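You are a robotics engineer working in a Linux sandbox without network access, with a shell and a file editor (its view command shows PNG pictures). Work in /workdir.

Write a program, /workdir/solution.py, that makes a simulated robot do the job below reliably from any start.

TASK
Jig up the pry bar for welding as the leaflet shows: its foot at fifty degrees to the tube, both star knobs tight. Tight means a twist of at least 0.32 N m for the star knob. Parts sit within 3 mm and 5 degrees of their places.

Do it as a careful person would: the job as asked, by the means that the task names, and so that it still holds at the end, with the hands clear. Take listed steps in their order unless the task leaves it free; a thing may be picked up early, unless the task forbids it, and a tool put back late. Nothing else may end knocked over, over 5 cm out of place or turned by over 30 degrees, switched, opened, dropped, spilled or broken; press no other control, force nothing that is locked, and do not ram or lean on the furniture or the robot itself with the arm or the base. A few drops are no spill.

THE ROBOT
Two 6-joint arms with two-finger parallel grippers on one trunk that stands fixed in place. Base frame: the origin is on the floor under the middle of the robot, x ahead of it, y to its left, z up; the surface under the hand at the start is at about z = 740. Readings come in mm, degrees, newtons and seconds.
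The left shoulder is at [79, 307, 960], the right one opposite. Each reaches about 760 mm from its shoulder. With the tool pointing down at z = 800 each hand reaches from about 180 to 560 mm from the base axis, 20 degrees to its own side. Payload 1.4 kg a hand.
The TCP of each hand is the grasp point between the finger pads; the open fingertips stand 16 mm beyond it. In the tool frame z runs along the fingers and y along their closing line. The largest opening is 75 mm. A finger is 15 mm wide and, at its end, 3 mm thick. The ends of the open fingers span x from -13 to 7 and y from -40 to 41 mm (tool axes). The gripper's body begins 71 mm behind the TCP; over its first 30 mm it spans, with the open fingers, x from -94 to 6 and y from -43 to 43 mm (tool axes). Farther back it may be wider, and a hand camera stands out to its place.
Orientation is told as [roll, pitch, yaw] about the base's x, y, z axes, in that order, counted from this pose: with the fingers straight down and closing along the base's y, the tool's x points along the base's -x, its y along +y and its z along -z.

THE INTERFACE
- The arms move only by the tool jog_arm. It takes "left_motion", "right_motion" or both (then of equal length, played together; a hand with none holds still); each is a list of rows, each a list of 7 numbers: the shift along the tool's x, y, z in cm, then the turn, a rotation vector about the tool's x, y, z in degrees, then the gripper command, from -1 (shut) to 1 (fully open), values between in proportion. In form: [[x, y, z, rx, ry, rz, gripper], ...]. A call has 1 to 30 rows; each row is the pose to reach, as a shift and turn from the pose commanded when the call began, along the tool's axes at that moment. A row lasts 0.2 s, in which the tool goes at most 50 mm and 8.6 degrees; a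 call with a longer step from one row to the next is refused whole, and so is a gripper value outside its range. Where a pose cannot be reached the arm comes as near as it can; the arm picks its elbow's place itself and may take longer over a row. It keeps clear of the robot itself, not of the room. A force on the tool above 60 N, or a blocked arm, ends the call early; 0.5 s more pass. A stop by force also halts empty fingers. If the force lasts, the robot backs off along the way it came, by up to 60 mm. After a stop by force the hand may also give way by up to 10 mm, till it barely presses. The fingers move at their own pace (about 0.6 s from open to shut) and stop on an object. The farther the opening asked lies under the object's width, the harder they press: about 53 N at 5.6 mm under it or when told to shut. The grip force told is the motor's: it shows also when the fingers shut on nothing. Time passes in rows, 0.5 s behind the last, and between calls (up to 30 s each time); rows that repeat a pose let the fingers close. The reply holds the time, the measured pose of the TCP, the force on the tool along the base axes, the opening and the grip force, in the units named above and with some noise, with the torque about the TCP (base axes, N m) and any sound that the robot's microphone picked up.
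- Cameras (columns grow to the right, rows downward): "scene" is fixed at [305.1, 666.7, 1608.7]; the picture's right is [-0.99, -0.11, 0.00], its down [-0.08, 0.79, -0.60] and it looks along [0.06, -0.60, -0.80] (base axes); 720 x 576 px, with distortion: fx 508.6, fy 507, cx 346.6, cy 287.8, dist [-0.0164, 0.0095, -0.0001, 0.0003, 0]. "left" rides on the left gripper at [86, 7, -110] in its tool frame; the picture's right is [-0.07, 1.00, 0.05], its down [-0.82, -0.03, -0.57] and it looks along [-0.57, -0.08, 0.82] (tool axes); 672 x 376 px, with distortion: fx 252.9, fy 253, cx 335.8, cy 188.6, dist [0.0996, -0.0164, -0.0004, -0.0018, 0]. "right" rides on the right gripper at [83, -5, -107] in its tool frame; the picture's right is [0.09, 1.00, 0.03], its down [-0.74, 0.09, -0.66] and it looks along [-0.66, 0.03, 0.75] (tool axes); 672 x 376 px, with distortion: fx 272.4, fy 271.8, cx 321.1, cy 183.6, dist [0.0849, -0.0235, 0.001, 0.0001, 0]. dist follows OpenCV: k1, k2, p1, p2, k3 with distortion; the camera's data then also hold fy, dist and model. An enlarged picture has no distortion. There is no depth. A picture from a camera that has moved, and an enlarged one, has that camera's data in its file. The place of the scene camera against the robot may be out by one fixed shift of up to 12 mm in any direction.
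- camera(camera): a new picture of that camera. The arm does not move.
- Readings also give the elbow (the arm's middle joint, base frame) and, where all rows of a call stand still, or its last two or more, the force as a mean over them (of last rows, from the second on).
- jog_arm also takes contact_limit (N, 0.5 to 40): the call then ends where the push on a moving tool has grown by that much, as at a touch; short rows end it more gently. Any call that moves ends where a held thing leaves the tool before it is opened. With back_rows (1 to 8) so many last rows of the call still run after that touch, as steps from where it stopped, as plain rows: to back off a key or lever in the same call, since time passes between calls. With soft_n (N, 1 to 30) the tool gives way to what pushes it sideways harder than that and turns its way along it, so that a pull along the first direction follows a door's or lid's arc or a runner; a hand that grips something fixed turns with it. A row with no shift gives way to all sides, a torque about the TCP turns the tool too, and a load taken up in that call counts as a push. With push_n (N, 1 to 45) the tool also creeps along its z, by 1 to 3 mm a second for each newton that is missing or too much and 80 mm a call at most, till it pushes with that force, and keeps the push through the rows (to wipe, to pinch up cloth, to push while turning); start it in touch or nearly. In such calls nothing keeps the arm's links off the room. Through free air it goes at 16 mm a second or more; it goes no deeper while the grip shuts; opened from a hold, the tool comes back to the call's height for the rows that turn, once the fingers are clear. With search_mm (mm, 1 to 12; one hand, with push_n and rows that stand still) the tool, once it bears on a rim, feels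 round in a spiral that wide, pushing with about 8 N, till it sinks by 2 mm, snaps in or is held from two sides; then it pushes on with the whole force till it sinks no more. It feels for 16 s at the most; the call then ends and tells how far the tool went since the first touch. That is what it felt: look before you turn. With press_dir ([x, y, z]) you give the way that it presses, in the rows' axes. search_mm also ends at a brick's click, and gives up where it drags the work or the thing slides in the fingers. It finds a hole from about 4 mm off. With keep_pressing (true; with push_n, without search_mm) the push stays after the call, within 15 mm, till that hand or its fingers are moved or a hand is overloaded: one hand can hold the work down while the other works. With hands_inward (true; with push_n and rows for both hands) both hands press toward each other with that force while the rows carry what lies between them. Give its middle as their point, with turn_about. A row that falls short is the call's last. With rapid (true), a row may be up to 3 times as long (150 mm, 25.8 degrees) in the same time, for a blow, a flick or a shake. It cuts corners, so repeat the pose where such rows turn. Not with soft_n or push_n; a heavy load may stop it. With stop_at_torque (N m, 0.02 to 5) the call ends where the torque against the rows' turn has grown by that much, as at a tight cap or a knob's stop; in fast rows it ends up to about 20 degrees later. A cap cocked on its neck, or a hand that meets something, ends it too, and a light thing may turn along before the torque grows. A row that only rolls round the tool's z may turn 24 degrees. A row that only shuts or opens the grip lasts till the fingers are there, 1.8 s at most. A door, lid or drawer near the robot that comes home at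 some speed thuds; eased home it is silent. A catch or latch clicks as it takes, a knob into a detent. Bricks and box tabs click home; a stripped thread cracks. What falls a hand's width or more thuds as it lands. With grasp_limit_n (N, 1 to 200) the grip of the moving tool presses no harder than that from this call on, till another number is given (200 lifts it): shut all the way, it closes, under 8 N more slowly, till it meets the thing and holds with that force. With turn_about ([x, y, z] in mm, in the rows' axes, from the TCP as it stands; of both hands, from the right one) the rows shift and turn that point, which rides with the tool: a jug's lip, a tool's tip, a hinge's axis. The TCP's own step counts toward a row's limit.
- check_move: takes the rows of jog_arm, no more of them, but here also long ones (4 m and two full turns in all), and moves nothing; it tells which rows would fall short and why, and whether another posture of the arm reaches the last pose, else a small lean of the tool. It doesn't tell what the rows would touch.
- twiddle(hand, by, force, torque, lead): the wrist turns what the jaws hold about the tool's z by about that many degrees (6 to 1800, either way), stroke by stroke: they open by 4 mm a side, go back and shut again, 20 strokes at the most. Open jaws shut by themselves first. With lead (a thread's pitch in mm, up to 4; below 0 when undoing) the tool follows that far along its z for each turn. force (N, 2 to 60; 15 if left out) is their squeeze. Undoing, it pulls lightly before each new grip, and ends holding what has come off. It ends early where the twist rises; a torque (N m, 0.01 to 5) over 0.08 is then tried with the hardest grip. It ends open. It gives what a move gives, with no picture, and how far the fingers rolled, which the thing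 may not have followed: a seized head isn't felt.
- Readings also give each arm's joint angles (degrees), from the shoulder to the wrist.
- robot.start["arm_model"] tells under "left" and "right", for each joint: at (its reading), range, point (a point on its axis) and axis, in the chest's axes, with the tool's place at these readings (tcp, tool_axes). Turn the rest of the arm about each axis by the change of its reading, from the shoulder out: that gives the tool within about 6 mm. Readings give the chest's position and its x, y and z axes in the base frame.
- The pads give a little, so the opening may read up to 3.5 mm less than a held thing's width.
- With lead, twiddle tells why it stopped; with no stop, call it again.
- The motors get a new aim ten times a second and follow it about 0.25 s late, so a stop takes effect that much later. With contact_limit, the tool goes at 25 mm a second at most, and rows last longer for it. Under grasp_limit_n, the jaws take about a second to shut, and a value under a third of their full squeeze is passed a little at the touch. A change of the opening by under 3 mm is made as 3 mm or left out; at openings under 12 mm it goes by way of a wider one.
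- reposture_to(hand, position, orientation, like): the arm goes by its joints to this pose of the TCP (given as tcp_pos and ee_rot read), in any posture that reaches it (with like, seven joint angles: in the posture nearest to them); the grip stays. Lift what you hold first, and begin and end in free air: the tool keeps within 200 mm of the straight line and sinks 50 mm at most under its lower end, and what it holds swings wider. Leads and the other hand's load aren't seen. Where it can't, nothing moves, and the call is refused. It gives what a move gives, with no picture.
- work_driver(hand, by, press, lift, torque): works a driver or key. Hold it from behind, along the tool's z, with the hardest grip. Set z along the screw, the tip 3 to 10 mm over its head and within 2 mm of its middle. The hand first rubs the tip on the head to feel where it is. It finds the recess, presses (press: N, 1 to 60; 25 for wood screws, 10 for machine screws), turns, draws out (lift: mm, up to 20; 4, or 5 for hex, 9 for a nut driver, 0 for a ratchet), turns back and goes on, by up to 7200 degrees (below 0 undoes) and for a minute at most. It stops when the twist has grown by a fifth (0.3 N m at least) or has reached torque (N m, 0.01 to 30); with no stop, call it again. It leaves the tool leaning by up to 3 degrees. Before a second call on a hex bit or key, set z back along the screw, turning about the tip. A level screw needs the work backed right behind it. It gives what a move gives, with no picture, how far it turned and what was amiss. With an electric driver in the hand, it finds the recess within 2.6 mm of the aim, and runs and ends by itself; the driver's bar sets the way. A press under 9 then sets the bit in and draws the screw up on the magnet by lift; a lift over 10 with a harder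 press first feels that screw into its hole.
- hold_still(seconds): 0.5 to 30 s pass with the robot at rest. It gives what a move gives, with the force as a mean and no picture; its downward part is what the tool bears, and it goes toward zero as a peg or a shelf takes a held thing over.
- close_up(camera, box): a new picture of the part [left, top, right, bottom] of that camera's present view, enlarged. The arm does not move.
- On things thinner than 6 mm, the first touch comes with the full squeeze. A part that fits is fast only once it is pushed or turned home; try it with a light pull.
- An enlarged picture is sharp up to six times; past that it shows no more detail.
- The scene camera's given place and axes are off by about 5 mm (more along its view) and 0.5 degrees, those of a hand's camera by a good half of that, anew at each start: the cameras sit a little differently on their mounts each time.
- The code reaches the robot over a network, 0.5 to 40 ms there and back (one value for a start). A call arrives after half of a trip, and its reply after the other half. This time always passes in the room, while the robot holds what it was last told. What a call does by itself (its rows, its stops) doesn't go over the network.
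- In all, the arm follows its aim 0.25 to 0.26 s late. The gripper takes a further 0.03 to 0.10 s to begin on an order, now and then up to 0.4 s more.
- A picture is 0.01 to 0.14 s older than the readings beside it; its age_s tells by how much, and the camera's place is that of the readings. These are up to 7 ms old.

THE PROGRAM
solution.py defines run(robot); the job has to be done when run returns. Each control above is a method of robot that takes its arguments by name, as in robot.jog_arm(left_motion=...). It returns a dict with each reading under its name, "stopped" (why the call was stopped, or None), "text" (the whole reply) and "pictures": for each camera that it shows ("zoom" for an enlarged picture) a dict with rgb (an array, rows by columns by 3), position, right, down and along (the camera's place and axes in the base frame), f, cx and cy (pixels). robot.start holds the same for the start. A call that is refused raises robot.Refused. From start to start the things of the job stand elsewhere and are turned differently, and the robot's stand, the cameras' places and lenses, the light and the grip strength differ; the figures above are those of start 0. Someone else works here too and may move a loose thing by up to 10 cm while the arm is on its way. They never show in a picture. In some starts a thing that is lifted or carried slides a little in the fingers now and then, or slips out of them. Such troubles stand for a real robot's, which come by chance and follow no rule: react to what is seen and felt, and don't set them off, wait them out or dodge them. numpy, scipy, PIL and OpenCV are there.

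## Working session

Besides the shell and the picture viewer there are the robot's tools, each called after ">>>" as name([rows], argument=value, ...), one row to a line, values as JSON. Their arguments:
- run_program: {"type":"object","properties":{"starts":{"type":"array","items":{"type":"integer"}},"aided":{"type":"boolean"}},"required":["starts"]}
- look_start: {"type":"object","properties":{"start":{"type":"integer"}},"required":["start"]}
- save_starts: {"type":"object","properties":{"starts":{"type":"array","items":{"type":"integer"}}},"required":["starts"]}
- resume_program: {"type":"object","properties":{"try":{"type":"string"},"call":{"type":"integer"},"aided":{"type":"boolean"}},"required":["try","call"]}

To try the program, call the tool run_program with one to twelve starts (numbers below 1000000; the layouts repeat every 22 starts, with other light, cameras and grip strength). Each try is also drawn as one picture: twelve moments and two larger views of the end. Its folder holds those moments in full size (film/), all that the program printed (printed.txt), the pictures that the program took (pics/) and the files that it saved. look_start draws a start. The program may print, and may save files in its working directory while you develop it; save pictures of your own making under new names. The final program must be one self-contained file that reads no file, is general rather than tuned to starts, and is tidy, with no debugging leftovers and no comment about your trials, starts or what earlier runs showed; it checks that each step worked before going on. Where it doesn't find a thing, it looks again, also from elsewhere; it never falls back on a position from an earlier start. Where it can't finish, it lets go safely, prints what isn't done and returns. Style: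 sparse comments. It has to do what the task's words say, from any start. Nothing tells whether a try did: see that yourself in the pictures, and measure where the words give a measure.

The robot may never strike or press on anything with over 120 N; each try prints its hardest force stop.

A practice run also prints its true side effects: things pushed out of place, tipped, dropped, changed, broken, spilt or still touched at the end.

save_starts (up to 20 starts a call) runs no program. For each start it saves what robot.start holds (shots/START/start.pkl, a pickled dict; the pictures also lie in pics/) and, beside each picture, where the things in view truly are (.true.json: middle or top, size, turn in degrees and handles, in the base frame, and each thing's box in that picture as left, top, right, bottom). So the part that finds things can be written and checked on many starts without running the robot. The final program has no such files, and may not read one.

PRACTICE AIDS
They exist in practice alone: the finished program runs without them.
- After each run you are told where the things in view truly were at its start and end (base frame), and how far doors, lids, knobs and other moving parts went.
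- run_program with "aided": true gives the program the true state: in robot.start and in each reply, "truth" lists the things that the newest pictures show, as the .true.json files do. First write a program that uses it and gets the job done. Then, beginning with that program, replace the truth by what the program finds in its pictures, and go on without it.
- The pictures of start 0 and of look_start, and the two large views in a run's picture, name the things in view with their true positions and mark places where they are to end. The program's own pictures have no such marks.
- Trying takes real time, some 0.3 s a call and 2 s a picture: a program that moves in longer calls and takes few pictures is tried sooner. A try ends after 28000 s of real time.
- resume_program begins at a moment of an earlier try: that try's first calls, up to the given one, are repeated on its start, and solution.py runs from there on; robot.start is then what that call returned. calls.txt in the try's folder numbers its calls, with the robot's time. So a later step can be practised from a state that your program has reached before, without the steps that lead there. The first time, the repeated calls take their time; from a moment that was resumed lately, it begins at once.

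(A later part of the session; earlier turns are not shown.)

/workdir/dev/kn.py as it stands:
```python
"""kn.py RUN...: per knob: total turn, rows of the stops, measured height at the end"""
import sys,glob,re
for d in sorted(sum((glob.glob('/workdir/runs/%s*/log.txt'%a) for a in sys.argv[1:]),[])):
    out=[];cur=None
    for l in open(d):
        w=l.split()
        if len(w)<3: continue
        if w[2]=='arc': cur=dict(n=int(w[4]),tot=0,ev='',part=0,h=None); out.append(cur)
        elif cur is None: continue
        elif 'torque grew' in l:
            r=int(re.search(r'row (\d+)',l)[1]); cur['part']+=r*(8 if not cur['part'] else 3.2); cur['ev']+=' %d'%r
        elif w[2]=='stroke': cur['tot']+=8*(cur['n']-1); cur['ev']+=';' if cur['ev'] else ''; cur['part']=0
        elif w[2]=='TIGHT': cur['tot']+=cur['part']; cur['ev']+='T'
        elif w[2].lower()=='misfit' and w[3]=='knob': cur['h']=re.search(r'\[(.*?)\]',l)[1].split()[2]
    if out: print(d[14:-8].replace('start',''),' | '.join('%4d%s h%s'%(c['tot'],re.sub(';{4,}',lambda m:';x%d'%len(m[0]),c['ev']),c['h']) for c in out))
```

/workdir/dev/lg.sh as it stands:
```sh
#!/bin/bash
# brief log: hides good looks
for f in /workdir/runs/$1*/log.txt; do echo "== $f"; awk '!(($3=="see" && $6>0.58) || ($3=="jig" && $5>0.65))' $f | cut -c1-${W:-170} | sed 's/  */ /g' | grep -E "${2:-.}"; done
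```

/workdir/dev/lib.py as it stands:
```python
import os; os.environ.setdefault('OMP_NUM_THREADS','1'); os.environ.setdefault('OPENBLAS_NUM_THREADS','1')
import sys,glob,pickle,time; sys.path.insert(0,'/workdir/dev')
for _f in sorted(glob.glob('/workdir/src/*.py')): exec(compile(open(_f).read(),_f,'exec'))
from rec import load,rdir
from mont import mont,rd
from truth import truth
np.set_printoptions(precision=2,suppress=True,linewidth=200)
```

```bash
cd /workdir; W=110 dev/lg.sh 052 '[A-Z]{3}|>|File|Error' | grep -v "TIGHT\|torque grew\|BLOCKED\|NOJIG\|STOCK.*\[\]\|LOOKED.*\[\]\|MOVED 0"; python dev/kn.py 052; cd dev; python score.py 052
```

```text
== /workdir/runs/052_start139/log.txt
 803 872 TROUBLE the knob is not where it was
1083 1460 END cpu 170 mem 339 14 2
== /workdir/runs/052_start140/log.txt
 152 243 > r stopped in row 3 (right hand): the held thing left the tool; the commanded pose is now the me
 153 244 TROUBLE the saddle is not where it was
 678 798 TROUBLE the foot has turned in the fingers
1038 1254 PLATE MOVED 1.6 mm 0.40 deg
1124 1481 END cpu 188 mem 291 14 2
== /workdir/runs/052_start141/log.txt
 336 456 MISFIT pin 5.2 mm 1.7 deg [-5. 0.4 1.4] E[-5.3 0.5 1. ] t2/0
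 814 937 TROUBLE something keeps the fingers from the knob
1005 1358 END cpu 206 mem 364 14 2
== /workdir/runs/052_start142/log.txt
 871 1026 MISFIT knob 2.6 mm 1.5 deg [ 1.4 -0.9 2. ] E[ 1.5 -1.2 2.4] t1/0
 956 1215 END cpu 160 mem 280 14 2
== /workdir/runs/052_start143/log.txt
 298 373 TROUBLE something keeps the fingers from the pin
 358 431 TROUBLE the block lies otherwise than it seemed
 363 435 TROUBLE the block is not where it was
1055 1372 END cpu 177 mem 276 14 2
== /workdir/runs/052_start144/log.txt
 380 505 TROUBLE a move of the left arm was refused: row 6 steps farther than a row can; nothing moved
 810 1149 END cpu 188 mem 358 14 2
== /workdir/runs/052_start145/log.txt
 358 436 MISFIT pin 1.8 mm 7.9 deg [-0.9 -1.3 0.8] E[-2. -2.4 1.3] t8/0
 786 853 TROUBLE the knob is not where it was
 955 1157 > l left hand out of reach, approached as far as the arm can: row 1 (row 1: the arm can't take th
1065 1403 END cpu 197 mem 323 14 2
== /workdir/runs/052_start146/log.txt
 467 559 > r stopped in row 3 (right hand): the held thing left the tool; the commanded pose is now the me
 468 559 > r stopped in row 1 (right hand): the held thing left the tool; the commanded pose is now the me
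 468 559 TROUBLE the block is not where it was
1159 1460 END cpu 180 mem 297 14 2
052_139 2844 10 14T 2 4T h-1.1 | 2921 8 14T 2 4; 2 4T 2 4T h0.4
052_140 2752 3 17T 2 4T h-0.5 | 2745 3 16T 2 4T h-0.1
052_141 2454 9 13T 2 4T h-0.7 | 2419 8 10T 2 4T h-0.5
052_142 2092 10 11T 3 4T h0. | 2134 10 15T 2 10T h1.6
052_143 2566 16 13T 2 4T h-0.3 | 2444 4 9T 2 4T h-0.3
052_144 2376 16 12T 2 4T h-0.1 | 2392 17 12T 2 4T h-0.
052_145 2697 23; 2 11T 2 4T h-0.5 | 2694 23; 3 8T 2 4T h-0.2
052_146 1964 21; 2 9T 2 9T h-0.3 | 1952 19; 3 9T 3 4T h-0.3
52_139 14 max 2.5 tilt 0 tu 1.4,1.3,0.3/0 sl 1.2,2.2,-0.2/0 fo -0.5,0.1,0.2/0 st 0.2/0 0.5/0 kz -0.1 -0.1
52_140 14 max 1.7 tilt 0 tu -1.3,0.2,-0.0/0 sl -1.7,-0.3,0.2/0 fo 0.1,0.5,-0.0/-1 st 0.6/0 0.3/0 kz -0.4 -0.4
52_141 14 max 1.4 tilt 0 tu 0.2,1.0,-0.8/1 sl -0.8,1.1,-0.5/0 fo 0.3,0.4,0.2/0 st 1.0/0 0.8/1 kz -0.1 -0.1
52_142 14 max 1.2 tilt 0 tu -0.4,0.1,0.2/0 sl -0.5,0.7,0.4/0 fo 1.0,0.5,0.2/-1 st 0.6/1 1.2/-1 kz -0.3 -0.3
52_143 14 max 1.7 tilt 0 tu 1.0,1.0,-0.5/1 sl 1.3,1.1,-0.5/0 fo 0.4,-0.1,-0.4/0 st 1.0/1 0.5/0 kz 0.2 0.2
52_144 14 max 1.9 tilt 0 tu -0.2,-0.1,-0.2/0 sl -1.7,-0.7,-0.0/0 fo 0.8,-0.5,-0.2/0 st 0.3/0 0.3/0 kz 0.2 0.2
52_145 14 max 1.7 tilt 0 tu -0.4,0.9,-0.7/1 sl -0.6,1.5,-0.5/0 fo 0.1,0.5,0.2/0 st 0.6/0 1.0/-1 kz 0.1 0.1
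52_146 14 max 1.8 tilt 0 tu -0.4,1.2,-0.1/1 sl 0.5,1.7,0.3/0 fo -0.5,-1.1,-0.1/0 st 0.8/0 1.1/0 kz 0.0 0.0
```

```bash
cd /workdir; ls; ls runs | tail -5; df -h . | tail -1; free -m; cat dev/build.sh; wc -l src/*.py; ls resume.txt 2>/dev/null
```

```text
__pycache__
backup
dev
pics
runs
shots
solution.py
src
start0
worlds
052_start142
052_start143
052_start144
052_start145
052_start146
/dev/vda        252G   13G   69G  15% /
               total        used        free      shared  buff/cache   available
Mem:            3983         376        2267          13        1594        3606
Swap:              0           0           0
#!/bin/bash
# build.sh final|dev
cd /workdir
if [ "$1" = final ]; then cat src/*.py > solution.py; python3 -m py_compile solution.py && wc -l solution.py
else cat > solution.py <<'E2'
exec(open('/workdir/dev/lib.py').read()); exec(open('/workdir/dev/trace.py').read())
def body(job):
    job.work()
    job.leave()
    ROBOT.camera(camera='scene')
def run(robot): dev_run(robot,body)
E2
fi
   161 src/a_geom.py
   334 src/b_shapes.py
   540 src/c_vision.py
   255 src/d_arm.py
   366 src/e_room.py
   168 src/f_search.py
   252 src/g_plan.py
   386 src/h_hands.py
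   338 src/i_job.py
  2800 total
```

```bash
cd /workdir; cat dev/score.py
```

```text
"""score.py RUNNO... : true end state against the places (aided runs); or: score.py - < 'truly, at the end' lines"""
exec(open('/workdir/dev/lib.py').read())
import re,glob
from rec import load
NAMES={'stop pin':'pin','tube saddle':'saddle','clamp strap':'strap','copper chill block':'chill','angle block':'block','handle tube':'tube','steel sleeve':'sleeve','forged bar foot':'foot','star knob':'knob','jig plate':'plate'}
S=part_shapes(1.0); P=Plate(np.eye(4),1.0)
NOM=[(p.kind,apply(P.at(p.spot,KNOB_SEAT if p.kind=='knob' else p.height,p.yaw),(S[p.kind].corners.min(0)+S[p.kind].corners.max(0))/2),p.yaw) for st in STEPS for p in st]
def score(tag,T):
    pl=[t for t in T if t[0]=='plate'][0]; T=[t for t in T if t[0] not in(None,'plate')]; M=rot(pl[2]*Z); o=pl[1]-16*Z
    for _ in range(2):
        N=[min((n for n in NOM if n[0]==t[0]),key=lambda n:norm(o+M@n[1]-t[1])) for t in T]
        k=[i for i,t in enumerate(T) if t[0] in('pin','saddle','chill','knob') and norm(o+M@N[i][1]-t[1])<15]
        if len(k)<4: return print(tag,'incomplete')
        a=np.array([N[i][1] for i in k]); b=np.array([T[i][1] for i in k]); za,zb=((x-x.mean(0))@(1,1j,0) for x in (a,b)); c=(zb*za.conj()).sum()/(abs(za)**2).sum()
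        yaw=np.degrees(np.angle(c)); M=abs(c)*rot(yaw*Z); o=b.mean(0)-M@a.mean(0)
    D=[(t[0],(t[1]-o-M@n[1])@rot((yaw+n[2])*Z),wrap(t[2]-yaw-n[2]),t[3]) for t,n in zip(T,N)]
    print(tag,len(T),'max %.1f'%max(norm(d[1]) for d in D),'tilt %d'%max(min(d[3],180-d[3]) for d in D),*['%s %s/%d'%(d[0][:2],','.join('%.1f'%v for v in d[1]),round(d[2])*(d[0]!='sleeve')) for d in D if d[0] in('tube','foot','sleeve')],'st',*['%.1f/%d'%(norm(d[1]),round(d[2])) for d in D if d[0]=='strap'],'kz',*['%.1f'%d[1][2] for d in D if d[0]=='knob'])
if sys.argv[1]=='-':
    for l in sys.stdin:
        w=l.split(); v=w[1:]; score(w[0],[(v[i],np.array(v[i+1:i+4],float),float(v[i+4]),0) for i in range(0,len(v),5)])
else:
    for d in sorted(sum((glob.glob('/workdir/runs/%s*'%a) for a in sys.argv[1:]),[])):
        if not open(d+'/log.txt').read().strip().endswith('14 2'): continue
        r=[x[2] for x in load(d,False) if isinstance(x[2],dict) and len(x[2].get('truth',[]))>12][-1]
        score(d[-11:].replace('start',''),[(NAMES.get(t['name']),np.array(t['centre'],float),t.get('yaw',0),t.get('tilt',0)) for t in r['truth']])
```

```bash
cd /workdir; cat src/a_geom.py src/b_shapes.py
```

```text
import collections
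import contextlib
import functools
import itertools
import operator

import cv2
import numpy as np
from scipy import ndimage
from scipy.linalg import block_diag
from scipy.spatial import ConvexHull, cKDTree
from scipy.spatial.transform import Rotation

X, Y, Z = np.eye(3)


# ---------------------------------------------------------------- geometry

def unit(v):
    v = np.asarray(v, float)
    return v / np.maximum(np.linalg.norm(v, axis=-1, keepdims=True), 1e-12)


def norm(v):
    return np.linalg.norm(v, axis=-1)


def rot(vector_deg):
    vectors = np.array(vector_deg, float)
    return Rotation.from_rotvec(vectors.reshape(-1, 3), degrees=True).as_matrix().reshape(vectors.shape + (3,))


def rotvec(matrix):
    matrices = matrix[..., :3, :3]
    return Rotation.from_matrix(matrices.reshape(-1, 3, 3)).as_rotvec(degrees=True).reshape(matrices.shape[:-1])


def pose(p=(0, 0, 0), R=np.eye(3)):
    p, R = np.asarray(p, float), np.asarray(R, float)
    T = np.zeros(np.broadcast_shapes(p.shape[:-1], R.shape[:-2]) + (4, 4))
    T[..., :3, :3], T[..., :3, 3], T[..., 3, 3] = R, p, 1
    return T


def inv(T):
    Rt = np.swapaxes(T[..., :3, :3], -1, -2)
    return pose(-(Rt @ T[..., :3, 3:])[..., 0], Rt)


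def apply(T, points):
    points = np.asarray(points, float)
    if T.ndim == 2:
        return points @ T[:3, :3].T + T[:3, 3]
    return points @ np.swapaxes(T[..., :3, :3], -1, -2) + T[..., None, :3, 3]


def shifted(T, shift):
    return pose(T[..., :3, 3] + shift, T[..., :3, :3])


def turned(T, vector_deg, about):
    return pose(about) @ pose(R=rot(vector_deg)) @ pose(-np.asarray(about, float)) @ T


def spin(angle):
    return pose(R=rot(np.multiply.outer(angle, Z)))


def blend(A, B, t):
    t = np.asarray(t, float)[..., None]
    return pose(A[:3, 3] + t * (B[:3, 3] - A[:3, 3]), A[:3, :3] @ rot(t * rotvec(inv(A) @ B)))


def gap(A, B):
    """Distance and angle between two poses."""
    return norm(A[..., :3, 3] - B[..., :3, 3]), norm(rotvec(inv(A) @ B))


def angle_between(a, b):
    return np.degrees(np.arccos(np.clip((unit(a) * unit(b)).sum(-1), -1, 1)))


def align(a, b):
    """Shortest turn, as a rotation vector, that takes direction a to b."""
    axis = np.cross(a, b)
    if norm(axis) < 1e-9:
        axis = np.cross(a, X if abs(unit(a)[0]) < 0.9 else Y)
    return unit(axis) * angle_between(a, b)


def heading(v):
    return np.degrees(np.arctan2(v[..., 1], v[..., 0]))


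def wrap(angle, period=360.0):
    return (angle + period / 2) % period - period / 2


def circle(radius, count=24, centre=(0, 0)):
    a = np.arange(count) * 2 * np.pi / count
    return np.c_[np.cos(a), np.sin(a)] * np.reshape(radius, (-1, 1)) + centre


def at_height(xy, z=0.0):
    xy = np.asarray(xy, float)
    return np.concatenate([xy, np.full(xy.shape[:-1] + (1,), float(z))], -1)


# -------------------------------------------------------------- kinematics

SHOULDER, UPPER_ARM, FOREARM, FOREARM_BEND, WRIST = 20.0, 264.0, 252.24, 13.76, 74.0
TOOL = np.array([44.0, 0.0, 166.3])
LOW = np.array([-148.0, -88, 2, -88, -88, -118])
HIGH = np.array([148.0, 118, 175, 88, 88, 118])


def link_frames(base, q):
    """Frames of the six joints and the tool for joint angles in this file's convention."""
    q = np.asarray(q, float)
    bend = np.radians(FOREARM_BEND)
    chain = [(base, Z), (SHOULDER * X, Y), (UPPER_ARM * Z, Y),
             (FOREARM * np.array([-np.sin(bend), 0, np.cos(bend)]), Y), (WRIST * Z, X), (0 * Z, Z)]
    T, frames = np.eye(4), []
    for i, (offset, axis) in enumerate(chain):
        T = T @ pose(offset, rot(q[..., i, None] * axis))
        frames.append(T)
    return frames + [T @ pose(TOOL)]


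def forward(base, q):
    return link_frames(base, q)[-1]


def nudge(q, shift):
    """The small change of the joints that shifts the tool without turning it."""
    *joints, tool = link_frames(0 * X, q)
    axes = [frame[..., :3, :3] @ axis for frame, axis in zip(joints, (Z, Y, Y, Y, X, Z))]
    moves = np.stack([np.cross(axis, (tool - frame)[..., :3, 3]) for frame, axis in zip(joints, axes)], -2)
    J = np.concatenate([moves, 1000 * np.stack(axes, -2)], -1)
    return np.degrees(np.linalg.solve(J @ np.swapaxes(J, -1, -2) + 100 * np.eye(6), (moves @ shift)[..., None])[..., 0])


def inverse(base, T):
    """Joint angles for tool poses, and their least distance from a joint's end in degrees."""
    R = T[..., :3, :3]
    w = T[..., :3, 3] - R @ TOOL - base
    pan = np.arctan2(w[..., 1], w[..., 0])
    out = np.stack([np.cos(pan), np.sin(pan), 0 * pan], -1)
    side = np.cross(Z, out)
    pitch = np.arctan2((R[..., 2] * out).sum(-1), R[..., 2, 2]) % (2 * np.pi)
    swing = -np.arcsin(np.clip((R[..., 2] * side).sum(-1), -1, 1))
    roll = np.arctan2((R[..., 0] * side).sum(-1), (R[..., 1] * side).sum(-1))
    r = norm(w[..., :2]) - SHOULDER - WRIST * np.sin(pitch)
    h = w[..., 2] - WRIST * np.cos(pitch)
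    cosine = (r * r + h * h - UPPER_ARM ** 2 - FOREARM ** 2) / (2 * UPPER_ARM * FOREARM)
    fold = np.arccos(np.clip(cosine, -1, 1))
    lift = np.arctan2(r, h) - np.arctan2(FOREARM * np.sin(fold), UPPER_ARM + FOREARM * np.cos(fold))
    elbow = fold + np.radians(FOREARM_BEND)
    q = np.degrees(np.stack([pan, lift, elbow, pitch - lift - elbow, swing, roll], -1))
    spare = UPPER_ARM + FOREARM - np.hypot(r, h)
    return q, np.minimum(np.minimum(q - LOW, HIGH - q).min(-1), spare / 2)


# ------------------------------------------------------------------ shapes

class Body:
    """A union of convex solids, each given as its corners and its face planes."""

    def __init__(self, solids=()):
        self.solids = list(solids)
        self.low = np.array([c.min(0) for c, _ in self.solids]).reshape(-1, 3)
        self.high = np.array([c.max(0) for c, _ in self.solids]).reshape(-1, 3)

    @staticmethod
    def of(*clouds):
        hulls = [ConvexHull(cloud) for cloud in clouds]
        return Body((h.points[h.vertices], np.unique(h.equations.round(6), axis=0)) for h in hulls)

    def __add__(self, other):
        return Body(self.solids + other.solids)

    def moved(self, T):
        back = inv(T)
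        return Body((apply(T, corners), planes @ back) for corners, planes in self.solids)

    def skin(self, step):
        """Points spread over the surface, the corners first."""
        clouds = [corners for corners, _ in self.solids]
        for corners, _ in self.solids:
            for triangle in corners[ConvexHull(corners).simplices]:
                count = int(2 * norm(triangle - np.roll(triangle, 1, 0)).max() / step) + 1
                i, j = np.triu_indices(count + 1)
                clouds.append(np.c_[i, j - i, count - j] / count @ triangle)
        points = np.vstack(clouds)
        points = points[self.distance(points, 1) > -0.3]
        tree, free = cKDTree(points), np.ones(len(points), bool)
        for i, point in enumerate(points):
            if free[i]:
                free[tree.query_ball_point(point, 0.8 * step)] = False
                free[i] = True
        return points[free]

    def between(self, a, b, radius):
        """The solids that come near the line from a to b."""
        line = a + np.linspace(0, 1, 60)[:, None, None] ** 2 * (b - a)
        near = norm(line - np.clip(line, self.low, self.high)).min(0) < radius
        return Body(s for s, keep in zip(self.solids, near) if keep)

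    def distance(self, points, limit=40.0):
        """Distance of each point from the body, below zero inside it, told up to the limit."""
        flat = np.reshape(points, (-1, 3))
        result = np.full(len(flat), float(limit))
        if self.solids:
            close = np.flatnonzero(flat[:, 2] < self.high[:, 2].max() + limit)
            x, y, z = np.ascontiguousarray(flat[close].T)
            for (_, planes), low, high in zip(self.solids, self.low - limit, self.high + limit):
                i = np.flatnonzero((y > low[1]) & (y < high[1]))
                i = close[i[(x[i] > low[0]) & (x[i] < high[0]) & (z[i] > low[2]) & (z[i] < high[2])]]
                if len(i):
                    result[i] = np.minimum(result[i], (planes[:, :3] @ flat[i].T + planes[:, 3:]).max(0))
        return result.reshape(np.shape(points)[:-1])

    def span(self, points, way):
        """Where lines through the points first enter the body and last leave it."""
        first, last = np.full(points.shape[:-1], 999.0), np.full(points.shape[:-1], -999.0)
        for _, planes in self.solids:
            rate = planes[:, :3] @ way + 1e-7
            t = -(points @ planes[:, :3].T + planes[:, 3]) / rate
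            enter, leave = t[..., rate < 0].max(-1), t[..., rate > 0].min(-1)
            met = enter < leave
            first[met], last[met] = np.minimum(first, enter)[met], np.maximum(last, leave)[met]
        return first, last

    def hides(self, points, eye, shrink=0.15):
        if not self.solids or not len(points):
            return np.zeros(len(points), bool)
        planes = np.concatenate([p for _, p in self.solids])
        first = np.cumsum([0] + [len(p) for _, p in self.solids[:-1]])
        a = planes[:, :3] @ points.T + planes[:, 3:] + shrink
        rate = a - (planes[:, :3] @ eye + planes[:, 3] + shrink)[:, None]
        t = a / np.where(np.abs(rate) < 1e-9, -1e-9, rate)
        enter = np.maximum.reduceat(np.where(rate > 1e-9, t, 0), first)
        leave = np.minimum.reduceat(np.where(rate > 1e-9, 1, t), first)
        return (np.maximum(enter, 0) < np.minimum(leave, 1)).any(0)


def prism(outline, z0, z1):
    return np.vstack([at_height(outline, z0), at_height(outline, z1)])


def box(xs, ys, zs):
    return np.array(list(itertools.product(xs, ys, zs)), float)


def lathe(profile, centre=(0, 0), count=28):
    return np.vstack([at_height(circle(r, count, centre), z) for r, z in profile])


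def rod(a, b, radius):
    a, b = np.asarray(a, float), np.asarray(b, float)
    return apply(pose(a, rot(align(Z, b - a))), prism(circle(radius * 1.08, 8), 0, norm(b - a)))


def bore(radius, z0, z1, centre=(0, 0)):
    return [(at_height(circle(radius, 20, centre), z), facing) for z, facing in ((z0, -Z), (z1, Z))]


def rounded_box(xs, ys, radius):
    """The outline of a rectangle with round corners."""
    arcs = loop(circle(radius, 16))[4 * np.arange(4)[:, None] + np.arange(5)]
    inner = np.array([xs, ys], float) + (radius, -radius)
    return (arcs + np.c_[inner[0, [1, 0, 0, 1]], inner[1, [1, 1, 0, 0]]][:, None]).reshape(-1, 2)


def along(path, step):
    """Points along a polyline, with the line's direction and the length that each stands for."""
    path, rows = np.asarray(path, float), []
    for a, b in zip(path, path[1:]):
        count = max(1, round(norm(b - a) / step))
        rows += [(a + (i + 0.5) / count * (b - a), unit(b - a), norm(b - a) / count) for i in range(count)]
    return [np.array(column) for column in zip(*rows)]


def loop(outline):
    return np.vstack([outline, outline[:1]])


def spread_on_sphere(count):
    z, a = np.linspace(-1, 1, 2 * count + 1)[1::2], np.arange(count) * np.pi * (3 - 5 ** 0.5)
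    return np.c_[np.sqrt(1 - z * z) * np.cos(a), np.sqrt(1 - z * z) * np.sin(a), z]


LOOKS = spread_on_sphere(200)


class Shape:
    """A thing's solids, and the edges by which a camera knows it."""

    def __init__(self, painted, plain=(), holes=(), scale=1.0, step=2.5, smooth=0.9):
        painted, plain = [c * scale for c in painted], [c * scale for c in plain]
        self.paint = Body.of(*painted)
        self.body = self.paint + Body.of(*plain)
        self.corners = np.vstack([c for c, _ in self.body.solids])
        self.centre = (self.paint.low.min(0) + self.paint.high.max(0)) / 2
        self.radius = norm(self.corners - self.centre).max()
        self.mouths = [rim.mean(0) * scale for rim, _ in holes]
        edges = []
        for k, cloud in enumerate(painted + plain):
            hull = ConvexHull(cloud)
            normals = hull.equations[:, :3]
            for (i, corner), j in np.ndenumerate(hull.neighbors):
                if i < j and normals[i] @ normals[j] < 0.9999:
                    ends = cloud[np.delete(hull.simplices[i], corner)]
                    edges += [(*row, normals[i], normals[j], k < len(painted)) for row in zip(*along(ends, step))]
        P, D, _, N, _, _ = (np.array(column) for column in zip(*edges))
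        probes = circle(0.2, 144)[1::2] @ np.stack([N, np.cross(D, N)], 1) + P[:, None]
        buried = (self.body.distance(probes, 1) < 0).sum(1)
        edges = [e for e, count in zip(edges, buried) if count not in (36, 72)]
        for rim, facing in holes:
            edges += [(*row, facing, facing, True) for row in zip(*along(loop(rim * scale), step))]
        self.points, self.tangents, self.lengths, self.left, self.right, self.tinted = (
            np.array(column) for column in zip(*edges))
        fold = (self.left * self.right).sum(1)
        self.rounded = (fold > smooth) & (fold < 0.9999)

    def skin(self):
        return self.body.skin(max(4.0, self.radius / 18))

    def filling(self):
        """Points inside the painted solids, and points just outside them."""
        cloud = np.random.default_rng(0).uniform(self.corners.min(0) - 8, self.corners.max(0) + 8, (20000, 3))
        depth = self.paint.distance(cloud, 10)
        return cloud[depth < -1], cloud[(depth > 3) & (depth < 7)]

    def aspects(self):
        """For each way of looking: some edge points, their directions, the outward ways, and the edges' length."""
        table = []
        for way in LOOKS:
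            i, outward = self.visible(self.centre + (300 + 2 * self.radius) * way)
            lengths = np.cumsum(self.lengths[i] * norm(np.cross(self.tangents[i], way)))
            k = np.searchsorted(lengths, (np.arange(48) + 0.5) / 48 * lengths[-1])
            table.append((self.points[i[k]], self.tangents[i[k]], outward[k] * self.tinted[i[k], None], lengths[-1]))
        return [np.float32(column) for column in zip(*table)]

    def signature(self, poses):
        """Numbers, in mm, that are alike for poses in which the thing looks alike."""
        mean = np.average(self.points, 0, self.lengths)
        spread = np.cov(self.points.T, aweights=self.lengths)
        skew = ((self.points - mean) * (norm(self.points - mean) ** 2 * self.lengths)[:, None]).sum(0)
        skew *= 10 / max(norm(skew), 50 * self.lengths.sum())
        R = poses[:, :3, :3]
        axes = (R @ spread @ np.swapaxes(R, 1, 2)).reshape(-1, 9) / np.sqrt(spread.trace())
        return np.c_[apply(poses, [self.centre])[:, 0], R @ skew, 1.5 * axes]

    def rests(self):
        """The poses in which the thing can lie on a level top at the origin, and the tilt that each survives."""
        weight = self.filling[0].mean(0)
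        planes = np.unique(ConvexHull(self.corners).equations.round(5), axis=0)
        heights = -(planes[:, :3] @ weight + planes[:, 3])
        cosines = planes[:, :3] @ planes[:, :3].T
        room = (heights - heights[:, None] * cosines) / np.sqrt(np.maximum(1 - cosines ** 2, 1e-9))
        tilts = np.degrees(np.arctan2(np.where(cosines > 0.9999, 99, room).min(1), heights))
        return [(pose(Z * height, rot(align(plane[:3], -Z))) @ pose(-weight), tilt)
                for plane, height, tilt in zip(planes, heights, tilts) if tilt > 0]

    def visible(self, eye):
        """The edge points seen from the eye, and for those on the outline the outward direction."""
        ray = eye - self.points
        left, right = (self.left * ray).sum(1) > 0, (self.right * ray).sum(1) > 0
        i = np.flatnonzero((left != right) | (left & ~self.rounded))
        i = i[~self.body.hides(self.points[i], eye)]
        outward = unit(np.cross(self.tangents[i], ray[i]))
        outward *= np.sign((outward * (self.left[i] + self.right[i])).sum(1, keepdims=True))
        outline = left[i] != right[i]
        beyond = self.points[i] + outward - unit(ray[i]) * 2 * self.radius
        outline[outline] = ~self.paint.hides(beyond[outline], eye)
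        return i, outward * outline[:, None]


# The jig at its drawn size, in mm. The origin is the middle of the plate's top, the lettering at +y.
PLATE_TOP, STUD_TOP = 26.5, 58.0
PIN_HOLES = [(-182.8, -48), (87.7, -89.2), (154.45, -33.9)]
SADDLE_HOLES = [(-125, -48), (-35, -48)]
CHILL_HOLE = (30, -48)
BLOCK_HOLES = [(86, 4), (120, 16)]
SPARE_HOLES = [(-175, 60), (30, 60), (170, -75)]
HEEL_HOLES = [(-125, 30), (-35, 30)]
STUDS = [(-125, -6), (-35, -6)]
HOLES = at_height(PIN_HOLES + SADDLE_HOLES + [CHILL_HOLE] + BLOCK_HOLES + SPARE_HOLES + HEEL_HOLES)

SQUARE = np.array([(-1.0, -1), (1, -1), (1, 1), (-1, 1)])
BLOCK_OUTLINE = np.array([(-12.0, -16), (51.8, -16), (78.2, 15.4), (-12, 25)])
FOOT_OUTLINE = np.array([(4.0, 0), (0, -4), (0, -16), (8, -24), (38, -24), (125.8, -2.9), (125.8, 0)])


def plate_marks():
    """Points, directions and widths of the lines painted on the plate."""
    rings = [(c, 12.2) for c in PIN_HOLES] + [(CHILL_HOLE, 11.7)] + [(c, 10.7) for c in BLOCK_HOLES]
    lines = [(loop(circle(r / np.cos(np.pi / 20), 20, c)), 2.0) for c, r in rings]
    lines += [([(121, -28), (-172, -28), (-172, -68), (88, -68)], 1.2), ([(87.7, -73), (166.7, 21.2)], 1.2),
              ([(168, 17.6), (129.6, -59.7), (109.8, -83.6), (100, -84.3)], 1.2)]
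    lines += [([(x, 76.5), (x, 88)], 2.3) for x in (-138.4, -127.4, -101.7, -78.7, -53.6, -1.1, 10.5, 47, 84.3)]
    lines += [([(x, y), (x + 6, y)], 1.9) for x in (12.3, 48.8) for y in (77.6, 82.4, 86.9)]
    sampled = [along(at_height(path), 3.5) for path, _ in lines]
    P, D = np.vstack([s[0] for s in sampled]), np.vstack([s[1] for s in sampled])
    widths = np.concatenate([np.full(len(s[0]), width) for s, (_, width) in zip(sampled, lines)])
    on_plate = P[:, 1] > -98
    return P[on_plate], D[on_plate], widths[on_plate]


MARK_POINTS, MARK_TANGENTS, MARK_WIDTHS = plate_marks()


def plate_shape(scale):
    studs = [prism(circle(4, 16, c), 0, STUD_TOP) for c in STUDS]
    return Shape([box((-200, 200), (-100, 100), (-PLATE_TOP, 0))], studs, scale=scale, step=8)


def part_shapes(scale):
    def peg(radius, length, centre=(0, 0)):
        return lathe([(radius, 0), (radius, 1.2 - length), (radius - 1.2, -length)], centre, 20)

    def tube_ends(section):
        return np.c_[np.full(len(section), -202), section], np.c_[77.7 + 0.839 * section[:, 0], section]

    wall = np.array([(x, y, z) for x in (-14, 14) for y, z in ((20.5, 0), (28, 0), (28, 27.9), (23, 27.9), (20.5, 24.2))])
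    arc = np.radians([-30, -15, -10, -5, 0, 5, 10, 15, 30])
    lobe = np.c_[np.cos(arc), np.sin(arc)] * (17.8 + 2.18 * np.cos(6 * arc))[:, None]
    star = [apply(spin(a), prism(np.vstack([lobe, -lobe]), 8, 20.75)) for a in (0, 60, 120)]
    mouths = list(zip(tube_ends(SQUARE * (18.2, 8.4) + (0, 10)), (-X, unit((1, -0.839, 0)))))
    return {
        "pin": Shape([lathe([(9.3, 0), (10, 0.7), (10, 31.2), (9.4, 31.8)])], [peg(6, 13)], scale=scale),
        "chill": Shape([prism(circle(15.9, 32), 0, 15)], [peg(6, 12)], scale=scale),
        "saddle": Shape([box((-14, 14), (-28, 28), (0, 14.7)), wall, wall * (1, -1, 1)],
                        [np.vstack([at_height(7 * SQUARE), at_height(6.5 * SQUARE, -12)])], scale=scale),
        "block": Shape([prism(BLOCK_OUTLINE, 0, 26)], [peg(6, 12), peg(6, 12, (34, 12))], scale=scale, step=3),
        "tube": Shape([np.vstack(tube_ends(SQUARE * (19.8, 9.2) + (0, 10)))], (), bore(10.5, 0.3, 19.7) + mouths,
                      scale, 4),
        "sleeve": Shape([prism(circle(10.05, 28), 0, 34)], (), bore(7.35, 0, 34), scale),
        "foot": Shape([prism(FOOT_OUTLINE, 0, 43.8)], (), bore(7.6, 0, 43.8, (20.9, -11.9)), scale, 3),
        "strap": Shape([prism(rounded_box((-11, 11), (-54, 44), 2), 35, 44.8), box((-11, 11), (28, 44), (0, 35))],
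                       [peg(4, 7, (0, 36))], bore(4.9, 35, 44.8), scale, 3),
        "knob": Shape(star, [prism(circle(9.65, 24), 0, 8)], bore(4.35, 0, 20.75), scale, smooth=0.3),
    }


def jig_board_shape(scale):
    rims = [circle(7.6, 12, c) for c in ((-125, 70), (-125, 15), (-125, -40), (-47, -18), (-35, -52))]
    rims += [8 * SQUARE + (x, 65) for x in (-45, 45)]
    return Shape([box((-160, 160), (-105, 105), (0, 18))], [box((30, 46), (-100, 20), (18, 52.5))],
                 [(at_height(rim, 18), Z) for rim in rims], scale, 6)


def bar_board_shape(stretch=1.0):
    rails = [box((x - 8, x + 8), (19, 93), (12, 24)) for x in (-108, 108)]
    return Shape([box((-160, 160), (-105, 105), (0, 12))], rails, scale=stretch, step=6)


def leaflet_shape(scale=1.0):
    face = np.array([(x, y, z) for y in (-224, 224) for x, z in ((0, 0), (151, 283), (170, 0))])
    return Shape([face], scale=scale, step=12)


# The hand in its tool frame; a finger's y counts from the face of its pad.
TIP = 15.2
FINGER_TIP = box((-6.5, 5.9), (0, 2.9), [TIP])
FINGER_KNEE = np.array([(6, 0.3, -12), (6, 7.7, -12), (-30, 0.8, -12), (-30, 7.7, -12)])
FINGER_ROOT = np.array([(6, 3, -51), (6, 23.9, -51), (-70, 5, -51), (-70, 22, -51)])
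FINGER = [np.vstack([FINGER_TIP, FINGER_KNEE]), np.vstack([FINGER_KNEE, FINGER_ROOT]),
          np.vstack([box((-94, 6), (5, 24), (-64, -51)), box([-57], (5, 19), [-39])])]
FINGERS = [Body.of(*[cloud * (1, side, 1) for cloud in FINGER]) for side in (1, -1)]
PALM = Body.of(box((-94, 6), (-43, 43), (-86, -59)))
MOTOR = Body.of(rod((-44, 0, -86), (-44, 0, -195), 30))
LINKS = [Body.of(rod((0, 0, -100), (0, 0, 35), 48)),
         Body.of(box((-35, 35), (-45, 45), (-35, 299))),
         Body.of(box((-92, -28), (-35, 35), (-20, 277)), box((-92, 35), (-45, 45), (-35, 70))),
         Body.of(box((-100, 32), (-35, 35), (20, 108)))]
TRUNK = Body.of(box((-70, 165), (-422, 422), (815, 862)), rod((0, 0, 0), (0, 0, 820), 90),
                rod((-32, 0, 860), (-32, 0, 1560), 26), box((-90, 40), (-110, 110), (1540, 1680)))


def jaws(width):
    return FINGERS[0].moved(pose(Y * width / 2)) + FINGERS[1].moved(pose(-Y * width / 2)) + PALM


def finger_shape(width):
    """The outline of both fingers as the hand's camera sees it."""
    shape = Shape([(cloud + Y * width / 2) * (1, side, 1) for cloud in FINGER[:2] for side in (1, -1)], step=1.2)
    shape.rounded[:] = True
    shape.lengths *= np.where(shape.points[:, 2] > 15, 4, shape.points[:, 2] > -36)
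    return shape
```

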